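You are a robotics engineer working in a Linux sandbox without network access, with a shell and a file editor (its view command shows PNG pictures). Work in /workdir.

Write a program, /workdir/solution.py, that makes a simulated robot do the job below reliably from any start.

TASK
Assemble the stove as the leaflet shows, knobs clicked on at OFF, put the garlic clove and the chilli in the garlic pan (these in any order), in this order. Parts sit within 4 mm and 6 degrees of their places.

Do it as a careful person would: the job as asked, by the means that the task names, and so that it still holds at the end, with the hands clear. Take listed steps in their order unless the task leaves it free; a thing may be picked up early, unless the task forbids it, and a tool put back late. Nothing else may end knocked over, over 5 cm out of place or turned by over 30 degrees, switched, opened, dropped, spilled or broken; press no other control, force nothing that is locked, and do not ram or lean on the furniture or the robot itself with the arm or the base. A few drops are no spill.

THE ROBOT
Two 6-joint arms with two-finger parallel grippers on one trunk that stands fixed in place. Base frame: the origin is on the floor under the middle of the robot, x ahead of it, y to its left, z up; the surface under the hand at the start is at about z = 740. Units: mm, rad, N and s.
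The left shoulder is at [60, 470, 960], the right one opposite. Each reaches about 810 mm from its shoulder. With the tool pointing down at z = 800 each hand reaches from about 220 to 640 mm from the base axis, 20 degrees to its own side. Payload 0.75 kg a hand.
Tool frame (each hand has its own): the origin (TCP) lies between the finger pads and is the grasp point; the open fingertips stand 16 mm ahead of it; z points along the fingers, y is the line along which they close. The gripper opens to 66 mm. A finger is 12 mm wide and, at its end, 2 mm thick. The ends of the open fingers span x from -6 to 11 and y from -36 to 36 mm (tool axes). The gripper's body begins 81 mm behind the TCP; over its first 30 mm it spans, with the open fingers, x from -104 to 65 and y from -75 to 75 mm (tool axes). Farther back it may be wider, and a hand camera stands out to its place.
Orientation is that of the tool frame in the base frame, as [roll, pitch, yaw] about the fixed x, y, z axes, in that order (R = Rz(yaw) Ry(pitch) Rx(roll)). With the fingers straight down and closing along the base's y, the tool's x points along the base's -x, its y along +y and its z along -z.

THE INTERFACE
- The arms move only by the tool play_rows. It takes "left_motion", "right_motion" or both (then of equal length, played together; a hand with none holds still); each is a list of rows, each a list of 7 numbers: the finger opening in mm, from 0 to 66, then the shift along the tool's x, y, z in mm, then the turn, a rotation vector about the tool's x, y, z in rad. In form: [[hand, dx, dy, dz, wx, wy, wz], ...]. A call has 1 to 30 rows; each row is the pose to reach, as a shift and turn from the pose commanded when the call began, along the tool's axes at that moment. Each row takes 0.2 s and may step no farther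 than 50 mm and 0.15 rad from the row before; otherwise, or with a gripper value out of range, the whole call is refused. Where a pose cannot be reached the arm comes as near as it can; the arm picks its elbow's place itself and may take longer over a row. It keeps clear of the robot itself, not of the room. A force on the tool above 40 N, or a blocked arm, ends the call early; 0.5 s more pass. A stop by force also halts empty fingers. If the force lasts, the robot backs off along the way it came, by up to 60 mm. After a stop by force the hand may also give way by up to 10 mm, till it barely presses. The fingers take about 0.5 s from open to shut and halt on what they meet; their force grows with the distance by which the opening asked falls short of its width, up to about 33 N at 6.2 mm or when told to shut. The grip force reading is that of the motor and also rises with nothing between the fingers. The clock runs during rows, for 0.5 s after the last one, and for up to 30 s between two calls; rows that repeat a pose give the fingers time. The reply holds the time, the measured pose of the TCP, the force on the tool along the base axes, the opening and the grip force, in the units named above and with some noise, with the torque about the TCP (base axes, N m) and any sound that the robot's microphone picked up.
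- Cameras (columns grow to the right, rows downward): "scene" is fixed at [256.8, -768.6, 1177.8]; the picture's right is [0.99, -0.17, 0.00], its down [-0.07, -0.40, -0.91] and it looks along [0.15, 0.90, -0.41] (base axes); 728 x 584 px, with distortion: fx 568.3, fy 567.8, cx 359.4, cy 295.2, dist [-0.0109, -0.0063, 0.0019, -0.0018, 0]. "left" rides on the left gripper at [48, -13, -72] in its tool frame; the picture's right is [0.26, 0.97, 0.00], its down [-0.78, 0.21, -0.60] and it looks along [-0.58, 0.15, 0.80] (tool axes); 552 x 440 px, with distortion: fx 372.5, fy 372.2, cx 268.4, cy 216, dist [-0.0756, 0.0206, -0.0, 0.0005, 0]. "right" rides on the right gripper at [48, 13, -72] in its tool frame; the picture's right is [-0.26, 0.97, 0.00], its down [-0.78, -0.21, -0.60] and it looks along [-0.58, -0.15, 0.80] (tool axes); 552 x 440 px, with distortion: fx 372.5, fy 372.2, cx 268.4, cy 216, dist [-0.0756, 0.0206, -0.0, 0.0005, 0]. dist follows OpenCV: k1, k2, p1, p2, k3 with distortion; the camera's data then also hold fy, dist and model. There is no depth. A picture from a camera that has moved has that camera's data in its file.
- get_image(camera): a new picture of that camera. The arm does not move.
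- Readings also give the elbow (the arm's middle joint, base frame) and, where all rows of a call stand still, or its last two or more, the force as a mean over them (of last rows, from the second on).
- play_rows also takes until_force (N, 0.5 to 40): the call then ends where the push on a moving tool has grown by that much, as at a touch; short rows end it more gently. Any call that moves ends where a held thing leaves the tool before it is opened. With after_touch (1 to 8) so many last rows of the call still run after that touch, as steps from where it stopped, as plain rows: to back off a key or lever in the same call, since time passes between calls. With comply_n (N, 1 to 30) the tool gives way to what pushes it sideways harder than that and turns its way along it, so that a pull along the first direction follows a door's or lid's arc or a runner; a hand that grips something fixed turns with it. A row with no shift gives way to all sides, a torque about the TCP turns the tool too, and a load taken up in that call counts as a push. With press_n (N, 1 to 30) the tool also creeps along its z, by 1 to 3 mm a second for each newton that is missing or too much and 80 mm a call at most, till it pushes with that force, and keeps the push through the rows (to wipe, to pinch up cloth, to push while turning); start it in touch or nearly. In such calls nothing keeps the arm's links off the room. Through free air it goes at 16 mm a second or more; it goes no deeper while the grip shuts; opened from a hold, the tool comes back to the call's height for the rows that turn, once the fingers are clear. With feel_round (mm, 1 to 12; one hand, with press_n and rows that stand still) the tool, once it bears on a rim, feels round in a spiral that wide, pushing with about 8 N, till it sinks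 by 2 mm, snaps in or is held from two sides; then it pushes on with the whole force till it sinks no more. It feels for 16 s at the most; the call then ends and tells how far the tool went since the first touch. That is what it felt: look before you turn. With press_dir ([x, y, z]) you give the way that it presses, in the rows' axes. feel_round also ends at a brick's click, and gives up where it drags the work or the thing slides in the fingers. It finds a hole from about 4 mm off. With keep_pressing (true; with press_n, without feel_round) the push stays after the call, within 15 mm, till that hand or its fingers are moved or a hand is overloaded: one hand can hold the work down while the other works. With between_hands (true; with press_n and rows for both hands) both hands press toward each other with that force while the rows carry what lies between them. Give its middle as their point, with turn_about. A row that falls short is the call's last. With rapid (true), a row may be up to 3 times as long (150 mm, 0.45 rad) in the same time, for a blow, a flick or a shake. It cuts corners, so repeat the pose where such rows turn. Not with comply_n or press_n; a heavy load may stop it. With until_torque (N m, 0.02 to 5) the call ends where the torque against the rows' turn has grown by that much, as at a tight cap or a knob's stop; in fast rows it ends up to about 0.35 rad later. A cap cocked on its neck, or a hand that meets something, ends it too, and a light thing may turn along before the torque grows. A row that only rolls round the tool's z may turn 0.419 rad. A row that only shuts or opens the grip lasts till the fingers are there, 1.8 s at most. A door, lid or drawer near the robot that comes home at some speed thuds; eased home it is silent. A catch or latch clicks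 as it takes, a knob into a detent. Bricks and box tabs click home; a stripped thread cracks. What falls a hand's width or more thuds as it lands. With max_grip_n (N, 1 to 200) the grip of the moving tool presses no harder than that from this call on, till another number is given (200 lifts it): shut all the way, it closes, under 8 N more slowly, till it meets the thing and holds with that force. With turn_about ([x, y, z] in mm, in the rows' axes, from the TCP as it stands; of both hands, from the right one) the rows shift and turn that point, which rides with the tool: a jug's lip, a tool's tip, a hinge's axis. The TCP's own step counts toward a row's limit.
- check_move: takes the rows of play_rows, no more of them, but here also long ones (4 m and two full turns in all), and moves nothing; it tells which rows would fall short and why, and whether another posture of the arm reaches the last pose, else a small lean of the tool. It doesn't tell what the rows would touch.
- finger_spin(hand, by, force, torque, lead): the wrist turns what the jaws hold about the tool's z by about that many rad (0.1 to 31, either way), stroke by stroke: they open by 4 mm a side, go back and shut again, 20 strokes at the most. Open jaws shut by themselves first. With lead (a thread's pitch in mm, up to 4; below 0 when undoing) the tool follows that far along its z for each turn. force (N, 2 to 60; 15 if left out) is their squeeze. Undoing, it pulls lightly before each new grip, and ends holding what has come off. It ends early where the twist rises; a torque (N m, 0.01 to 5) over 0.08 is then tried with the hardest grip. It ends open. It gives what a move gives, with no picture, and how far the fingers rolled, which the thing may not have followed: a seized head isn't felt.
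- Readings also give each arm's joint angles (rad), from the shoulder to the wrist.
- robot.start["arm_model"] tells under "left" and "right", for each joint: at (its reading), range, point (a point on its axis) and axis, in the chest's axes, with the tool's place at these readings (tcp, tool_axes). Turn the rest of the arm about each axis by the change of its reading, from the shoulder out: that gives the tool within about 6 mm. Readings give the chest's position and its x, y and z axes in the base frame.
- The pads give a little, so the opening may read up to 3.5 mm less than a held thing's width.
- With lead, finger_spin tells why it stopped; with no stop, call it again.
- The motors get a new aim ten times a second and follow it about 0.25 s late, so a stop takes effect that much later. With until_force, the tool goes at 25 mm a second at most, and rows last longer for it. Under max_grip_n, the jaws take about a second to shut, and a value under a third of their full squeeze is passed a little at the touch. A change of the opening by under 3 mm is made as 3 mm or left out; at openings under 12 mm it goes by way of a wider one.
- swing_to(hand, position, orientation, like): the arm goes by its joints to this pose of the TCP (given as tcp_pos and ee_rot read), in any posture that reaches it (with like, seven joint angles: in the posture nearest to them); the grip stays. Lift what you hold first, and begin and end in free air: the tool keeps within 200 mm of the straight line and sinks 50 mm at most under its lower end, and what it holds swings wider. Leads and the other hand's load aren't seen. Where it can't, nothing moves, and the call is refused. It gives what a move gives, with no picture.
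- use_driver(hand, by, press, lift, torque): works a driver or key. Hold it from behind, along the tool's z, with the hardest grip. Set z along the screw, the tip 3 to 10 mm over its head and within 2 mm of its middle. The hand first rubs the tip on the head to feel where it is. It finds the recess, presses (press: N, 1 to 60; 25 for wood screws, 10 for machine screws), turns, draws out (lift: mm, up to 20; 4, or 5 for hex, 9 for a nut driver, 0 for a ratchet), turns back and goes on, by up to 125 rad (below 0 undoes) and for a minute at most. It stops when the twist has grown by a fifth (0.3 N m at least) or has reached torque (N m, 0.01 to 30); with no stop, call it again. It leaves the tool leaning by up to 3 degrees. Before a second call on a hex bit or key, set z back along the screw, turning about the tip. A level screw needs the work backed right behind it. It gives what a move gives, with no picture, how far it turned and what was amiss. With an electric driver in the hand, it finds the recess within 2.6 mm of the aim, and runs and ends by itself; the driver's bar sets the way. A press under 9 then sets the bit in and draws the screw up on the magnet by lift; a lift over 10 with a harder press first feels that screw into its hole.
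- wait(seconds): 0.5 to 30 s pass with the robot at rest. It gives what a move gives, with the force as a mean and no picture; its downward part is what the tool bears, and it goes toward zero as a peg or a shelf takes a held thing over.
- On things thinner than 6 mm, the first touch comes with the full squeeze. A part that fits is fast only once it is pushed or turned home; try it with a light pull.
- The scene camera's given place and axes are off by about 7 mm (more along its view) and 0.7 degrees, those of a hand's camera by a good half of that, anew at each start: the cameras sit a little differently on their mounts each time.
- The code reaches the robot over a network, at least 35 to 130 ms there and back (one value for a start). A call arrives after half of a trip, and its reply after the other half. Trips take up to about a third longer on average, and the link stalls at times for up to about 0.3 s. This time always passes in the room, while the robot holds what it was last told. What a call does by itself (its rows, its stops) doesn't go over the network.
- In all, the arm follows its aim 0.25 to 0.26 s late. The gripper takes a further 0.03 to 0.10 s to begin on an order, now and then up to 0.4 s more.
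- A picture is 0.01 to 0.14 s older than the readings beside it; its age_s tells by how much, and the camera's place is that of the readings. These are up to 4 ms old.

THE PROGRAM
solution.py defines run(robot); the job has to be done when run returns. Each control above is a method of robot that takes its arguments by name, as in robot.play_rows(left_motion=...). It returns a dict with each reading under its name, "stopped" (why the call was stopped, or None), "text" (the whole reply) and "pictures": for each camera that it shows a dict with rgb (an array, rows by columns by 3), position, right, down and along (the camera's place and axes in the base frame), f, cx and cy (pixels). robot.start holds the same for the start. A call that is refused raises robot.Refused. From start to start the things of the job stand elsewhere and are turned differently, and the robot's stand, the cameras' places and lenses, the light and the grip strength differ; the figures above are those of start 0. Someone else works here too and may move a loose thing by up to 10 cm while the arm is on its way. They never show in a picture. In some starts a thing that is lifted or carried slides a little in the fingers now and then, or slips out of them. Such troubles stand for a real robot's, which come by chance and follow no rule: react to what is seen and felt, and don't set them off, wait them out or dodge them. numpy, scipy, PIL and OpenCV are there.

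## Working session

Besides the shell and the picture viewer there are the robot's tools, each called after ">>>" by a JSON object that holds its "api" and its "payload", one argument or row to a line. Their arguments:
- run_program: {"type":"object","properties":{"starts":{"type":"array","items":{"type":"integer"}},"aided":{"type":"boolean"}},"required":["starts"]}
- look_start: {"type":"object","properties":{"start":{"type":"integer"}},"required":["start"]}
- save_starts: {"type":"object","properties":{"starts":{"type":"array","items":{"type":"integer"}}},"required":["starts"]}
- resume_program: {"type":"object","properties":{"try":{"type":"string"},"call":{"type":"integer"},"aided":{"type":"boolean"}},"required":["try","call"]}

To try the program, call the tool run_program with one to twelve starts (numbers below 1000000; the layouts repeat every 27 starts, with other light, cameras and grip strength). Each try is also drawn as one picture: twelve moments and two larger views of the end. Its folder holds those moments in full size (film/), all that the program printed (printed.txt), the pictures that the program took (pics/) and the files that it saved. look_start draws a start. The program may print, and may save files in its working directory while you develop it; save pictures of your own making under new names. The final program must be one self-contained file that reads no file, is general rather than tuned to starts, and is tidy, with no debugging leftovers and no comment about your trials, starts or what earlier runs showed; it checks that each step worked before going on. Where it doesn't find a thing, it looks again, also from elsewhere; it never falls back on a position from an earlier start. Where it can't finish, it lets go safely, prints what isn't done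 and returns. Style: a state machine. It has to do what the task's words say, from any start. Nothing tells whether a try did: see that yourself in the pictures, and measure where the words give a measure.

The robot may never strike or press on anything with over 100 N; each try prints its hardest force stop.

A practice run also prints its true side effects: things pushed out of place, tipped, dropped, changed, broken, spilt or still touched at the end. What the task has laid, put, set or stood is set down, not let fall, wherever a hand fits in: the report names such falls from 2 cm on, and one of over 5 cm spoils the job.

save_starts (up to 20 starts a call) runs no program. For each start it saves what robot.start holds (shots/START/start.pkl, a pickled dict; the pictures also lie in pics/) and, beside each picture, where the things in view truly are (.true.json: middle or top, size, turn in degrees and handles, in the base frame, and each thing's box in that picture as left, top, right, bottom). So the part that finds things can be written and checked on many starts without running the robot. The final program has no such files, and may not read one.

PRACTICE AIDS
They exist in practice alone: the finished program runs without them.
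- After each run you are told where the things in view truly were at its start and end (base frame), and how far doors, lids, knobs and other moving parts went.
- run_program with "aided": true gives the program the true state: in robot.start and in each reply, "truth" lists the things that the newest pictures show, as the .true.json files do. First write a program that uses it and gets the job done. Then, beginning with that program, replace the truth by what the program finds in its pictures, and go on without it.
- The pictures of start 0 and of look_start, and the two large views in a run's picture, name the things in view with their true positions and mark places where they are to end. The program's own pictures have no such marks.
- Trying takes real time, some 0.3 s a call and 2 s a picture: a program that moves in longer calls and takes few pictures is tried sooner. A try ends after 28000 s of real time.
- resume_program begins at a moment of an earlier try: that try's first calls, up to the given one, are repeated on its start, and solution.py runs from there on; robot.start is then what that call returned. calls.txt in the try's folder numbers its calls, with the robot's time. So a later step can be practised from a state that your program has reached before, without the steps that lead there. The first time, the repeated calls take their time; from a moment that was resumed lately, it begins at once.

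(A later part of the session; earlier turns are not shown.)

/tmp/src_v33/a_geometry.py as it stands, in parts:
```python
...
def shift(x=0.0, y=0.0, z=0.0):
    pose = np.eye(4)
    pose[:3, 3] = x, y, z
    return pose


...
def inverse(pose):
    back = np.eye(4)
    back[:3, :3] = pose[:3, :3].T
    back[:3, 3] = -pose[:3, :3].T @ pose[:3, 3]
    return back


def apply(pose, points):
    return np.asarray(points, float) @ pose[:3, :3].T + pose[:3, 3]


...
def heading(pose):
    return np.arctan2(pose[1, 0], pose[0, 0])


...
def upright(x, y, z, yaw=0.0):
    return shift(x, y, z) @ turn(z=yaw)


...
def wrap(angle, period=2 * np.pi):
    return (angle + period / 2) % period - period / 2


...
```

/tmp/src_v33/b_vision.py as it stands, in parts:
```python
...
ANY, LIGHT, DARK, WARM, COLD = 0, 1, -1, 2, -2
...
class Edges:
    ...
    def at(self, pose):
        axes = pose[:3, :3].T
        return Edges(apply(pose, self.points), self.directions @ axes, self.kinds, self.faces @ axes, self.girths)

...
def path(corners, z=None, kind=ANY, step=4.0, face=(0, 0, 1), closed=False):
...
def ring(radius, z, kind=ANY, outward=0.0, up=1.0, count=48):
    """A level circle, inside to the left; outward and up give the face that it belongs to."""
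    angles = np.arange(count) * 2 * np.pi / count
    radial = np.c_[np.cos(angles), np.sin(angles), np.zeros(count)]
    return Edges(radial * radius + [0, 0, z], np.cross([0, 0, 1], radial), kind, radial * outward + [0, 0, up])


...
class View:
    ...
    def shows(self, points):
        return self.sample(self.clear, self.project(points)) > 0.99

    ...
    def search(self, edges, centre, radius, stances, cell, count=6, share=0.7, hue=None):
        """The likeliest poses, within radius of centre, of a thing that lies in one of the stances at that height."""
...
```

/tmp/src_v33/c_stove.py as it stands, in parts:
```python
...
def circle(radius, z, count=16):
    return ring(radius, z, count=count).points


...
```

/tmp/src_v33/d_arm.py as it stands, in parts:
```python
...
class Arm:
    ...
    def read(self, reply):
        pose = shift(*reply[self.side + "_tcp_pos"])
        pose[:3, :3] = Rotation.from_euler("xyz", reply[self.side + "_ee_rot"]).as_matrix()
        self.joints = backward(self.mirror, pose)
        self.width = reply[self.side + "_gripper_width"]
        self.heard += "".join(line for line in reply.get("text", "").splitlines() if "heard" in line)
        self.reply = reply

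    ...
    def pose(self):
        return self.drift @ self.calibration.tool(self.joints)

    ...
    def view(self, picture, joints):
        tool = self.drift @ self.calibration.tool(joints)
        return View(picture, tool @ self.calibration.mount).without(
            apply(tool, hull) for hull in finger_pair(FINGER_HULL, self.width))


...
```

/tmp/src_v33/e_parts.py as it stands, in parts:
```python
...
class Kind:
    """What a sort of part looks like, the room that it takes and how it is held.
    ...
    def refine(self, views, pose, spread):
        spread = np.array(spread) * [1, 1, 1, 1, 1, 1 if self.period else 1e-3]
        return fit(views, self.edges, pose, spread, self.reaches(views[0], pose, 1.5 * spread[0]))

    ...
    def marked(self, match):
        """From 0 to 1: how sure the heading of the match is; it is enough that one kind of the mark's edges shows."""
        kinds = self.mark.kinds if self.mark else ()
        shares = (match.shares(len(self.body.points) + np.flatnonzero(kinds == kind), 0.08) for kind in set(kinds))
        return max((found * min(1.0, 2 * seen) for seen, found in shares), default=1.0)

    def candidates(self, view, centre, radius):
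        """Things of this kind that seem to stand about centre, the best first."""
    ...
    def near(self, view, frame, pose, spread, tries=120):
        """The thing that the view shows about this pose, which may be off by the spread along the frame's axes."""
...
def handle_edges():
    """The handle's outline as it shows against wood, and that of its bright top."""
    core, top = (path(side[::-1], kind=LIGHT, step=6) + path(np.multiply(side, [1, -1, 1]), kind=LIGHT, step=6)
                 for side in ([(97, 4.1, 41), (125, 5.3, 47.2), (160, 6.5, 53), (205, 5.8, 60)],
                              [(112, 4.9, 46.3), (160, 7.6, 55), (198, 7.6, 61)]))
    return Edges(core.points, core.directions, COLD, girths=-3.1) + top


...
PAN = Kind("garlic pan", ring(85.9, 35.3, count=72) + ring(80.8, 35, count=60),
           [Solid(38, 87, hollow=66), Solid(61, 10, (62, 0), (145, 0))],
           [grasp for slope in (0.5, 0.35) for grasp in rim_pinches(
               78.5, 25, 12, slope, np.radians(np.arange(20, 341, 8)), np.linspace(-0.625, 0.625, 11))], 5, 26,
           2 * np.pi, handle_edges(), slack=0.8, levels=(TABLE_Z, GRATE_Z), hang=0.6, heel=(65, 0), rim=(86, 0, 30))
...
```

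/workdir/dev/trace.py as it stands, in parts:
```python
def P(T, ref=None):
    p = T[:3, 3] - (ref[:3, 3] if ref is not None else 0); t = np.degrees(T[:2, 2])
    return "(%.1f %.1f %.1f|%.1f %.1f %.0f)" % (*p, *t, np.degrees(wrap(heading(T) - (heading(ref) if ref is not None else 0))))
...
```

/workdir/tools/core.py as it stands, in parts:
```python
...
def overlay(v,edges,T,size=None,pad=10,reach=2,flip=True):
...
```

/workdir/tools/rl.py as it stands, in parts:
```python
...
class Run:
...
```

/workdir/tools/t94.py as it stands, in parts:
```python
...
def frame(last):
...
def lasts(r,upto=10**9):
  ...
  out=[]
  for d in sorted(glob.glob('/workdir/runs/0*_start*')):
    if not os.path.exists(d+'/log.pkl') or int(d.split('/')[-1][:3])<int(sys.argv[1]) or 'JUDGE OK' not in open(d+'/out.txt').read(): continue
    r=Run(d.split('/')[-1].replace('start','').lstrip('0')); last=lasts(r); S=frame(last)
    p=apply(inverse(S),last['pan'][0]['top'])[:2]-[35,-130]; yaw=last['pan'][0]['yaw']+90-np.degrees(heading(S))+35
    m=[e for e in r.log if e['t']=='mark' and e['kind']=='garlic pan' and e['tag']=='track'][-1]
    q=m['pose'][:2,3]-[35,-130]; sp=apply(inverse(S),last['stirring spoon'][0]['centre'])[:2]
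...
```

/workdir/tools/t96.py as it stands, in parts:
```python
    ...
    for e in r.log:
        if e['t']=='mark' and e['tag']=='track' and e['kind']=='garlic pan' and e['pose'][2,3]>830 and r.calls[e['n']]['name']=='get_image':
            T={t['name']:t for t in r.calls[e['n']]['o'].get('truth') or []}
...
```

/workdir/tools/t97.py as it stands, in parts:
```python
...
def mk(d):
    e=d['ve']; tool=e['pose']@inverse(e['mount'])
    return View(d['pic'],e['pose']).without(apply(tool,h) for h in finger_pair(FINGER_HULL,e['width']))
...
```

View /workdir/view/a.png

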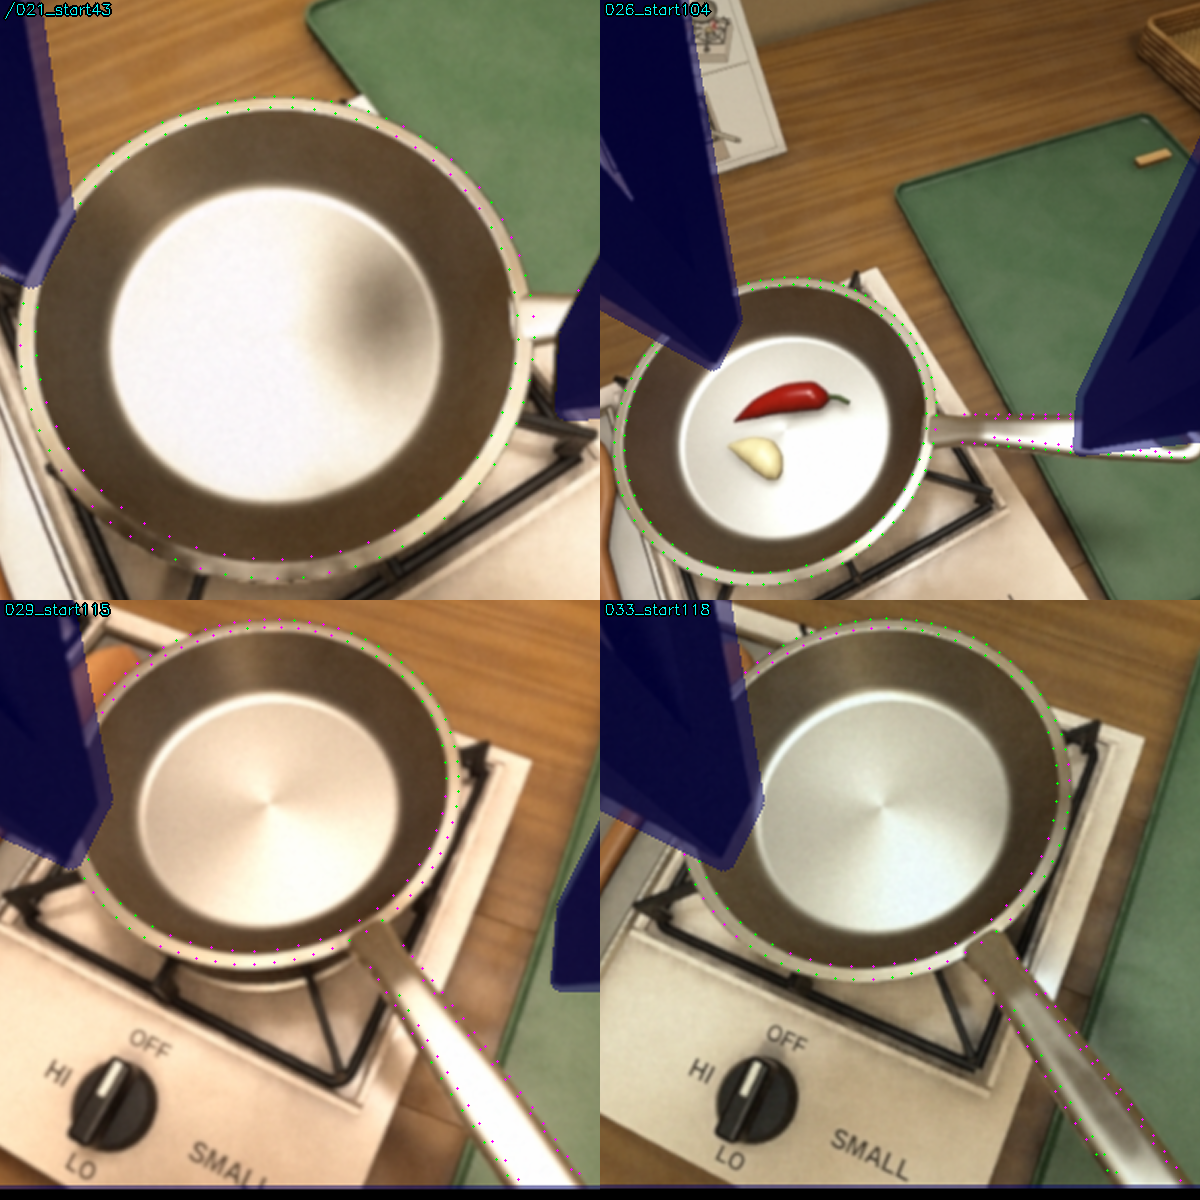

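```bash
cd /workdir/tools; cat > t99.py <<'E'
from t97 import *
V=[]
for d in D:
    v=mk(d)
    if v.pose[2,3]>1050: V.append((v,d))
def test(name,body,mark):
    K=copy.copy(PAN); K.body,K.mark,K.edges=body,mark,body+mark; E=[];M=[]
    for v,d in V:
        t=K.near(v,d['pose'],d['pose'],(2.5,2.5,1.5,0.01,0.01,3/PAN.radius),10); mid=apply(t.pose-d['true'],(64,0,0))
        E.append(np.r_[(t.pose-d['true'])[:3,3],np.degrees(wrap(heading(t.pose)-heading(d['true']))),mid[:2]]); M.append((t.merit,t.headed))
    E=np.array(E); print(name,np.median(E,0),E.std(0),np.percentile(np.linalg.norm(E[:,:2],axis=1),[50,90,97]),np.percentile(np.linalg.norm(E[:,4:],axis=1),[50,90,97]),np.mean(M,0))
test('old',PAN.body,PAN.mark)
B=ring(86.3,33.9,count=72)+ring(81.3,33.4,count=60)
for dz in (0,-1.5,-3): test('new %s'%dz,B,handle_edges().at(shift(z=dz)))
test('floor',B+ring(58,3.5,count=40),handle_edges().at(shift(z=-1.5)))
E
OMP_NUM_THREADS=1 python t99.py
```

```text
old [-0.91 -0.34  0.36 -0.92 -1.67  0.04] [0.73 0.72 0.39 0.71 1.18 0.93] [1.16 2.17 2.43] [1.92 2.95 3.47] [0.94 0.91]
new 0 [-0.15 -0.23  0.35 -1.1  -1.11  0.49] [0.56 0.54 0.25 0.75 1.07 0.8 ] [0.55 1.14 1.44] [1.4  2.45 3.02] [0.94 0.93]
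new -1.5 [-0.17 -0.22  0.37 -0.9  -0.94  0.37] [0.59 0.53 0.26 0.69 1.04 0.63] [0.57 1.13 1.41] [1.21 2.13 2.97] [0.95 0.93]
new -3 [-0.18 -0.23  0.38 -0.73 -0.76  0.19] [0.56 0.55 0.26 0.69 1.03 0.77] [0.56 1.15 1.43] [1.01 1.86 2.54] [0.95 0.93]
floor [-0.14 -0.18  0.4  -0.87 -0.9   0.35] [0.59 0.51 0.29 0.69 1.05 0.61] [0.56 1.12 1.4 ] [1.18 2.05 3.03] [0.78 0.92]
```

```bash
cd /workdir/tools; cat > t99.py <<'E'
from t94 import *
from t97 import *
import os
V=[]
for d in D:
    v=mk(d)
    if v.pose[2,3]>1050: V.append((v,d))
W=[];H=[]
for dd in sorted(glob.glob('/workdir/runs/0*_start*')):
    if not os.path.exists(dd+'/log.pkl') or int(dd.split('/')[-1][:3])<26 or 'JUDGE OK' not in open(dd+'/out.txt').read(): continue
    r=Run(dd.split('/')[-1].replace('start','').lstrip('0')); S=frame(lasts(r))
    for e in r.log:
        if e['t']=='mark' and e['kind']=='garlic pan' and (e['tag']=='track' and e['pose'][2,3]<800 or e['tag']=='load') and r.calls[e['n']]['name']=='get_image':
            T={t['name']:t for t in r.calls[e['n']]['o'].get('truth') or []}
            if 'pan' not in T: continue
            p=apply(inverse(S),T['pan']['top']); true=upright(p[0],p[1],p[2]-4,np.radians(T['pan']['yaw'])-heading(S))
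            if np.linalg.norm((true-e['pose'])[:3,3])<15: (H if e['tag']=='load' else W).append((r.view(e['n']),dict(pose=e['pose'],true=true)))
def test(name,body,mark):
  for tag,vs,sp in (('grate',V,(2.5,2.5,1.5,0.01,0.01,3/PAN.radius)),('table',W,(2.5,2.5,1.5,0.01,0.01,3/PAN.radius)),('held',H,(2,2,2.5,0.04,0.04,0.04))):
    K=copy.copy(PAN); K.body,K.mark,K.edges=body,mark,body+mark; E=[];M=[]
    for v,d in vs:
        t=K.near(v,d['pose'],d['pose'],sp,10); mid=apply(t.pose-d['true'],(64,0,0))
        E.append(np.r_[(t.pose-d['true'])[:3,3],np.degrees(wrap(heading(t.pose)-heading(d['true']))),mid[:2]]); M.append((t.merit,t.headed,K.marked(K.refine([v],t.pose,(.5,.5,.5,.003,.003,.005)))))
    E=np.array(E); print(name,tag,len(E),np.median(E,0),E.std(0),np.percentile(np.linalg.norm(E[:,:2],axis=1),[50,90,97]),np.percentile(np.linalg.norm(E[:,4:],axis=1),[50,90,97]),np.mean(M,0))
test('old',PAN.body,PAN.mark)
B=ring(86.3,33.9,count=72)+ring(81.3,33.4,count=60)
for dz in (-1.5,-3,-5): test('new %s'%dz,B,handle_edges().at(shift(z=dz)))
E
OMP_NUM_THREADS=1 python t99.py
```

```text
old grate 161 [-0.91 -0.34  0.36 -0.92 -1.67  0.04] [0.73 0.72 0.39 0.71 1.18 0.93] [1.16 2.17 2.43] [1.92 2.95 3.47] [0.94 0.91 0.76]
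old table 26 [-0.17  0.28 -0.42 -0.64 -0.83  0.3 ] [0.73 0.63 0.65 0.56 0.85 0.65] [0.77 1.47 1.58] [1.08 2.01 2.19] [0.98 0.96 0.05]
old held 60 [-0.93  1.07  0.97 -1.03 -1.43  1.72] [3.28 2.17 3.82 1.92 4.65 2.9 ] [3.44 5.91 8.27] [ 4.26  9.54 13.09] [0.89 1.   0.01]
new -1.5 grate 161 [-0.17 -0.22  0.37 -0.9  -0.94  0.37] [0.59 0.53 0.26 0.69 1.04 0.63] [0.57 1.13 1.41] [1.21 2.13 2.97] [0.95 0.93 0.77]
new -1.5 table 26 [ 0.44 -0.27  0.39 -0.64 -0.22 -0.24] [0.7  0.59 0.68 0.59 0.79 0.61] [0.93 1.49 1.8 ] [1.03 1.47 1.56] [0.97 1.   0.05]
new -1.5 held 60 [-0.98  0.86  2.38 -1.04 -1.66  1.53] [3.4  2.02 3.55 1.93 4.81 2.79] [2.9  6.05 9.27] [ 3.86  9.89 14.07] [0.87 1.   0.01]
new -3 grate 161 [-0.18 -0.23  0.38 -0.73 -0.76  0.19] [0.56 0.55 0.26 0.69 1.03 0.77] [0.56 1.15 1.43] [1.01 1.86 2.54] [0.95 0.93 0.76]
new -3 table 26 [ 0.44 -0.24  0.39 -0.64 -0.22 -0.24] [0.71 0.6  0.67 0.49 0.81 0.62] [0.93 1.49 1.8 ] [1.06 1.47 1.56] [0.98 1.   0.06]
new -3 held 60 [-1.13  1.11  2.38 -1.04 -1.66  1.44] [3.39 2.03 3.52 2.   4.85 2.74] [3.01 6.05 9.27] [ 3.8   9.89 14.07] [0.88 1.   0.01]
new -5 grate 161 [-0.18 -0.23  0.41 -0.41 -0.56 -0.01] [0.56 0.56 0.27 0.57 0.9  0.71] [0.56 1.17 1.47] [0.83 1.55 2.24] [0.95 0.94 0.73]
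new -5 table 26 [ 0.44 -0.24  0.43 -0.67 -0.03 -0.24] [0.69 0.6  0.59 0.42 0.9  0.61] [0.87 1.49 1.8 ] [1.07 1.5  1.74] [0.98 1.   0.06]
new -5 held 60 [-0.9   0.86  2.38 -0.88 -1.45  1.5 ] [3.41 2.02 3.58 1.93 4.81 2.77] [2.98 6.05 9.27] [ 3.73  9.89 14.07] [0.87 1.   0.02]
```

```bash
cd /workdir/tools; cat > t100.py <<'E'
from t94 import *
import os,re
W=[]
for dd in sorted(glob.glob('/workdir/runs/0*_start*')):
    if not os.path.exists(dd+'/log.pkl') or int(dd.split('/')[-1][:3])<26 or 'JUDGE OK' not in open(dd+'/out.txt').read(): continue
    r=Run(dd.split('/')[-1].replace('start','').lstrip('0')); S=frame(lasts(r))
    first=int(re.search(r'#(\d+) PLAN',open(dd+'/out.txt').read()).group(1))
    ns=[n for (n,s) in sorted(r.views) if s=='left' and first-24<n<=first and r.calls[n]['name']=='get_image']
    T=lasts(r,first)['pan'][0]; p=apply(inverse(S),T['top']); true=upright(p[0],p[1],740,np.radians(T['yaw'])-heading(S))
    for n in ns:
        v=r.view(n)
        if v.shows(apply(true,circle(86,35))).mean()>0.5: W.append((dd[-12:],n,v,true))
print(len(W))
def test(name,body,mark):
    K=Kind("garlic pan",body,PAN.solids,[],5,26,2*np.pi,mark,slack=0.8); out=[]
    for run,n,v,true in W:
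        ts=[t for t in K.candidates(v,true[:3,3]+[20,20,0],60) if np.linalg.norm((t.pose-true)[:3,3])<12]
        if not ts: out.append((0,0,0,0)); continue
        t=ts[0]; ok=abs(wrap(heading(t.pose)-heading(true)))<0.1
        out.append((t.merit,t.headed and ok,t.headed and not ok,K.marked(K.refine([v],true,(2,2,1,.01,.01,.03)))))
    print(name,np.mean(out,0),np.array(out)[:,3].round(1),flush=True)
test('old',PAN.body,PAN.mark)
B=ring(86.3,33.9,count=72)+ring(81.3,33.4,count=60)
for dz in (-1.5,-3,-5): test('new %s'%dz,B,handle_edges().at(shift(z=dz)))
E
OMP_NUM_THREADS=1 python t100.py
```

```text
37
old [0.9  0.54 0.   0.5 ] [0.1 0.9 1.  0.  0.9 1.  0.  1.  0.7 0.  0.8 0.  0.7 0.5 0.2 0.8 0.  0.9 0.  0.9 0.  0.6 0.  0.7 0.2 0.8 0.6 0.  0.8 0.6 0.  0.8 0.1 0.7 0.3 0.8 1. ]
new -1.5 [0.86 0.57 0.   0.5 ] [0.1 0.9 1.  0.  0.9 0.9 0.  0.9 0.7 0.  0.8 0.  0.8 0.5 0.2 0.8 0.  1.  0.  0.8 0.  0.5 0.  0.7 0.2 0.8 0.6 0.  0.8 0.6 0.  0.9 0.2 0.9 0.3 0.8 1. ]
new -3 [0.86 0.54 0.   0.49] [0.1 0.8 1.  0.  1.  0.9 0.  0.9 0.6 0.  0.8 0.  0.8 0.5 0.3 0.8 0.  0.8 0.  0.9 0.  0.2 0.  0.7 0.2 0.9 0.6 0.  0.8 0.6 0.  0.8 0.2 0.8 0.4 0.7 0.9]
new -5 [0.86 0.57 0.   0.44] [0.1 0.7 1.  0.  0.8 0.5 0.  0.7 0.6 0.  0.7 0.  0.8 0.6 0.3 0.9 0.  0.6 0.  0.8 0.  0.2 0.  0.7 0.2 0.8 0.7 0.  0.7 0.7 0.  0.5 0.2 0.8 0.4 0.7 0.8]
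```

```bash
cd /workdir/tools; python - <<'E'
import re
s=open('t100.py').read()
s=s.replace("np.array(out)[:,3].round(1)","np.array(out)[:,0].round(2)").replace("for dz in (-1.5,-3,-5)","for dz in (-2.5,)")
s+="\nprint([(w[0],w[1],round(w[2].shows(apply(w[3],circle(86,35))).mean(),2)) for w in W])\n"
open('t100.py','w').write(s)
E
OMP_NUM_THREADS=1 python t100.py
```

```text
37
old [0.9  0.54 0.   0.5 ] [0.84 0.86 0.96 0.9  0.92 0.86 0.9  0.93 0.88 0.89 0.86 0.92 0.86 0.89 0.85 0.88 0.9  0.94 0.94 0.94 0.83 0.86 0.98 0.97 0.9  0.88 0.89 0.93 0.91 0.86 0.96 0.85 0.95 0.86 0.87 0.87 0.88]
new -2.5 [0.86 0.54 0.   0.5 ] [0.92 0.85 0.89 0.49 0.92 0.86 0.91 0.44 0.89 0.89 0.87 0.89 0.86 0.89 0.83 0.87 0.4  0.92 0.94 0.93 0.83 0.85 0.98 0.94 0.9  0.9  0.89 0.92 0.9  0.86 0.96 0.86 0.96 0.91 0.87 0.85 0.88]
[('026_start101', 75, np.float64(0.81)), ('026_start101', 83, np.float64(0.88)), ('026_start102', 75, np.float64(0.88)), ('026_start103', 74, np.float64(0.88)), ('026_start103', 82, np.float64(0.94)), ('026_start104', 66, np.float64(0.94)), ('029_start108', 75, np.float64(0.88)), ('029_start109', 75, np.float64(0.75)), ('029_start110', 75, np.float64(0.88)), ('029_start112', 74, np.float64(0.69)), ('029_start112', 82, np.float64(0.88)), ('029_start113', 74, np.float64(0.81)), ('029_start113', 82, np.float64(0.75)), ('029_start115', 104, np.float64(0.94)), ('029_start123', 74, np.float64(0.69)), ('029_start123', 82, np.float64(0.88)), ('029_start126', 74, np.float64(0.81)), ('029_start131', 67, np.float64(0.88)), ('033_start116', 75, np.float64(0.88)), ('033_start116', 83, np.float64(0.94)), ('033_start117', 74, np.float64(0.88)), ('033_start117', 82, np.float64(0.88)), ('033_start118', 74, np.float64(0.75)), ('033_start118', 82, np.float64(0.75)), ('033_start119', 75, np.float64(0.88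)), ('033_start119', 83, np.float64(0.88)), ('033_start120', 75, np.float64(0.88)), ('033_start121', 74, np.float64(0.88)), ('033_start121', 82, np.float64(0.88)), ('033_start122', 74, np.float64(0.81)), ('033_start125', 74, np.float64(0.88)), ('033_start125', 82, np.float64(0.81)), ('033_start127', 75, np.float64(0.88)), ('033_start127', 83, np.float64(0.94)), ('033_start128', 75, np.float64(0.94)), ('033_start128', 83, np.float64(0.81)), ('033_start129', 75, np.float64(0.88))]
```

```bash
cd /workdir/tools; cat >> t100.py <<'E'
test('dark',ring(86.3,33.9,count=72)+ring(81.3,33.4,DARK,count=60),handle_edges().at(shift(z=-2.5)))
test('mid',ring(86.2,34.2,count=72)+ring(81.2,33.8,count=60),handle_edges().at(shift(z=-2.5)))
ims=[]
K=Kind("garlic pan",B,PAN.solids,[],5,26,2*np.pi,handle_edges(),slack=0.8)
for k in (3,7,16,5):
    run,n,v,true=W[k]; t=K.candidates(v,true[:3,3]+[20,20,0],60)[0]; print(P(t.pose,true),t.merit); ims.append(overlay(v,B,t.pose,500))
cv2.imwrite('../view/a.png',np.vstack([np.hstack(ims[:2]),np.hstack(ims[2:4])]))
E
sed -i '/^print(\[(w/d' t100.py; OMP_NUM_THREADS=1 python t100.py
```

```text
37
old [0.9  0.54 0.   0.5 ] [0.84 0.86 0.96 0.9  0.92 0.86 0.9  0.93 0.88 0.89 0.86 0.92 0.86 0.89 0.85 0.88 0.9  0.94 0.94 0.94 0.83 0.86 0.98 0.97 0.9  0.88 0.89 0.93 0.91 0.86 0.96 0.85 0.95 0.86 0.87 0.87 0.88]
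new -2.5 [0.86 0.54 0.   0.5 ] [0.92 0.85 0.89 0.49 0.92 0.86 0.91 0.44 0.89 0.89 0.87 0.89 0.86 0.89 0.83 0.87 0.4  0.92 0.94 0.93 0.83 0.85 0.98 0.94 0.9  0.9  0.89 0.92 0.9  0.86 0.96 0.86 0.96 0.91 0.87 0.85 0.88]
dark [0.89 0.51 0.   0.49] [0.86 0.9  0.89 0.9  0.92 0.86 0.91 0.93 0.87 0.87 0.83 0.9  0.88 0.9  0.84 0.8  0.89 0.91 0.94 0.93 0.86 0.86 0.95 0.93 0.87 0.9  0.86 0.91 0.9  0.86 0.96 0.88 0.91 0.81 0.88 0.95 0.88]
mid [0.86 0.54 0.   0.5 ] [0.94 0.85 0.88 0.49 0.92 0.86 0.91 0.44 0.89 0.89 0.86 0.9  0.85 0.88 0.83 0.87 0.4  0.92 0.94 0.93 0.85 0.87 0.98 0.96 0.9  0.89 0.89 0.92 0.9  0.87 0.96 0.84 0.96 0.91 0.87 0.85 0.88]Traceback (most recent call last):
  File "/workdir/tools/t100.py", line 31, in <module>
    run,n,v,true=W[k]; t=K.candidates(v,true[:3,3]+[20,20,0],60)[0]; print(P(t.pose,true),t.merit); ims.append(overlay(v,B,t.pose,500))
                                                                           ^
NameError: name 'P' is not defined. Did you mean: 'p'?
```

View /workdir/view/a.png

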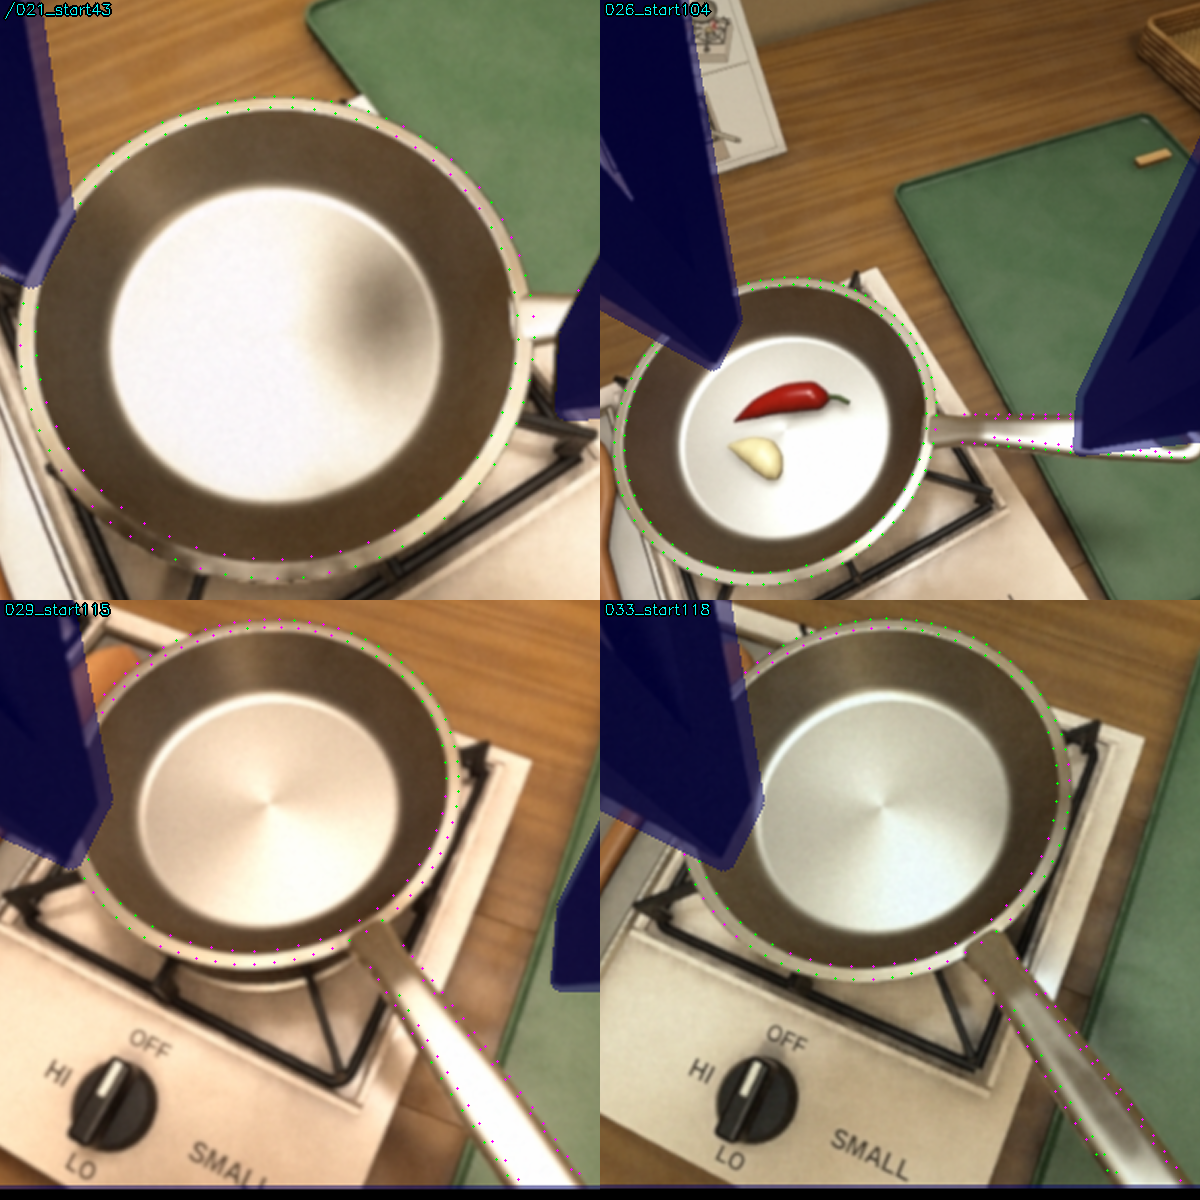

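```bash
cd /workdir/tools; python - <<'E'
s=open('t99.py').read()
s=s[:s.index("test('old'")]
s=s.replace("np.mean(M,0))","np.mean(M,0),np.sort(np.array(M)[:,0])[:4],flush=True)")
s+="""test('old',PAN.body,PAN.mark)
test('any',ring(86.3,33.9,count=72)+ring(81.3,33.4,count=60),handle_edges().at(shift(z=-2.5)))
test('dark',ring(86.3,33.9,count=72)+ring(81.3,33.4,DARK,count=60),handle_edges().at(shift(z=-2.5)))
"""
open('t99.py','w').write(s)
E
OMP_NUM_THREADS=1 python t99.py
```

```text
old grate 161 [-0.91 -0.34  0.36 -0.92 -1.67  0.04] [0.73 0.72 0.39 0.71 1.18 0.93] [1.16 2.17 2.43] [1.92 2.95 3.47] [0.94 0.91 0.76] [0.48 0.53 0.87 0.9 ]
old table 26 [-0.17  0.28 -0.42 -0.64 -0.83  0.3 ] [0.73 0.63 0.65 0.56 0.85 0.65] [0.77 1.47 1.58] [1.08 2.01 2.19] [0.98 0.96 0.05] [0.93 0.94 0.95 0.96]
old held 60 [-0.93  1.07  0.97 -1.03 -1.43  1.72] [3.28 2.17 3.82 1.92 4.65 2.9 ] [3.44 5.91 8.27] [ 4.26  9.54 13.09] [0.89 1.   0.01] [0.72 0.73 0.74 0.75]
any grate 161 [-0.17 -0.22  0.38 -0.79 -0.82  0.25] [0.59 0.54 0.26 0.66 1.02 0.62] [0.56 1.13 1.42] [1.09 1.93 2.7 ] [0.95 0.91 0.76] [0.46 0.87 0.89 0.91]
any table 26 [ 0.44 -0.25  0.39 -0.64 -0.22 -0.24] [0.71 0.6  0.67 0.53 0.8  0.61] [0.93 1.49 1.8 ] [1.04 1.47 1.56] [0.98 1.   0.06] [0.74 0.94 0.94 0.95]
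any held 60 [-0.98  0.97  2.38 -1.04 -1.66  1.56] [3.4  2.03 3.52 1.97 4.85 2.75] [3.01 6.05 9.27] [ 3.85  9.89 14.07] [0.88 1.   0.01] [0.72 0.72 0.72 0.75]
dark grate 161 [-0.18 -0.22  0.5  -0.81 -0.86  0.24] [0.57 0.49 0.48 0.64 0.99 0.63] [0.57 1.24 1.48] [1.12 2.12 2.89] [0.95 0.96 0.82] [0.51 0.84 0.88 0.9 ]
dark table 26 [ 0.55 -0.14 -0.27 -0.64 -0.05 -0.13] [0.69 0.58 0.62 0.54 0.77 0.6 ] [0.99 1.72 1.79] [1.02 1.44 1.51] [0.91 1.   0.06] [0.72 0.76 0.81 0.84]
dark held 60 [-1.42  0.85  1.71 -1.04 -1.7   1.57] [3.26 1.86 3.4  1.91 4.61 2.64] [2.88 6.16 8.58] [ 3.49  9.56 13.34] [0.83 1.   0.01] [0.53 0.6  0.61 0.61]
```

```bash
cd /workdir/tools; python - <<'E'
s=open('t99.py').read(); s=s[:s.index("test('old'")]
mix="test('mix',ring(86.3,33.9,count=72)+ring(81.3,33.4,[ANY,DARK]*30,count=60),handle_edges().at(shift(z=-2.5)))\n"
open('t99.py','w').write(s+mix)
s=open('t100.py').read(); s=s[:s.index("test('old'")]
open('t100.py','w').write(s+mix+"test('mix3',ring(86.3,33.9,count=72)+ring(81.3,33.4,[ANY,DARK,DARK]*20,count=60),handle_edges().at(shift(z=-2.5)))\n")
E
export OMP_NUM_THREADS=1; python t99.py & python t100.py; wait
```

```text
mix grate 161 [-0.19 -0.2   0.48 -0.79 -0.83  0.27] [0.6  0.53 0.3  0.65 1.02 0.62] [0.56 1.17 1.46] [1.09 2.03 2.85] [0.95 0.96 0.83] [0.43 0.82 0.89 0.89]
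mix table 26 [ 0.45 -0.24  0.28 -0.64 -0.12 -0.23] [0.7  0.6  0.72 0.54 0.79 0.62] [0.9  1.54 1.78] [1.03 1.45 1.53] [0.92 1.   0.06] [0.74 0.85 0.87 0.88]
mix held 60 [-1.1   0.79  1.66 -1.03 -1.42  1.4 ] [3.23 1.94 3.49 1.93 4.64 2.72] [2.79 6.26 8.77] [ 3.51  9.47 13.37] [0.84 1.   0.01] [0.56 0.63 0.67 0.68]
37
mix [0.89 0.51 0.   0.5 ] [0.86 0.86 0.88 0.9  0.92 0.87 0.91 0.92 0.87 0.89 0.82 0.9  0.88 0.9  0.84 0.82 0.89 0.92 0.94 0.93 0.86 0.86 0.98 0.93 0.88 0.9  0.88 0.92 0.9  0.86 0.96 0.88 0.94 0.8  0.87 0.88 0.88]
mix3 [0.89 0.51 0.   0.49] [0.86 0.88 0.88 0.89 0.92 0.86 0.91 0.93 0.88 0.89 0.82 0.89 0.88 0.9  0.82 0.81 0.89 0.92 0.94 0.93 0.86 0.86 0.95 0.93 0.88 0.9  0.88 0.92 0.9  0.86 0.96 0.88 0.92 0.8  0.88 0.84 0.88]
```

```bash
cd /workdir/tools; cat > t101.py <<'E'
from t94 import *
import os
o=[]
for d in sorted(glob.glob('/workdir/runs/0*_start*')):
    if not os.path.exists(d+'/log.pkl') or int(d.split('/')[-1][:3])<21 or 'JUDGE OK' not in open(d+'/out.txt').read(): continue
    r=Run(d.split('/')[-1].replace('start','').lstrip('0'))
    for L in (lasts(r),lasts(r,90)):
        v=np.array(L['garlic pan'][0]['centre'][:2])-L['pan'][0]['top'][:2]
        o.append((wrap(np.degrees(np.arctan2(v[1],v[0]))-L['pan'][0]['yaw'],360),np.linalg.norm(v)))
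o=np.array(o); print(o[::2].mean(0),o[1::2].mean(0),o.std(0))
E
OMP_NUM_THREADS=1 python t101.py
```

```text
[ 0.02 64.03] [ 0.13 64.06] [0.45 0.22]
```

```bash
cd /workdir && ls && wc -l src/*.py && cat build.sh && grep -n "85.9\|80.8\|handle_edges" src/*.py
```

```text
body.py
body1.py
body2.py
build.sh
dev
pics
runs
shots
solution.py
src
start0
tools
view
   146 src/a_geometry.py
   316 src/b_vision.py
    66 src/c_stove.py
   205 src/d_arm.py
   311 src/e_parts.py
   121 src/f_scene.py
    64 src/g_setup.py
   239 src/h_plan.py
   496 src/i_job.py
  1964 total
#!/bin/bash
cd /workdir; cat src/*.py > solution.py
if [ -n "$1" ]; then cat dev/log.py >> solution.py; for f in "$@"; do cat dev/$f.py >> solution.py; done; fi
python3 -c "
import os,tempfile; src=open('solution.py').read(); os.chdir(tempfile.mkdtemp()); exec(compile(src,'solution.py','exec'))" && wc -l solution.py
src/e_parts.py:262:def handle_edges():
src/e_parts.py:298:PAN = Kind("garlic pan", ring(85.9, 35.3, count=72) + ring(80.8, 35, count=60),
src/e_parts.py:302:           2 * np.pi, handle_edges(), slack=0.8, levels=(TABLE_Z, GRATE_Z), hang=0.6, heel=(65, 0), rim=(86, 0, 30))
```

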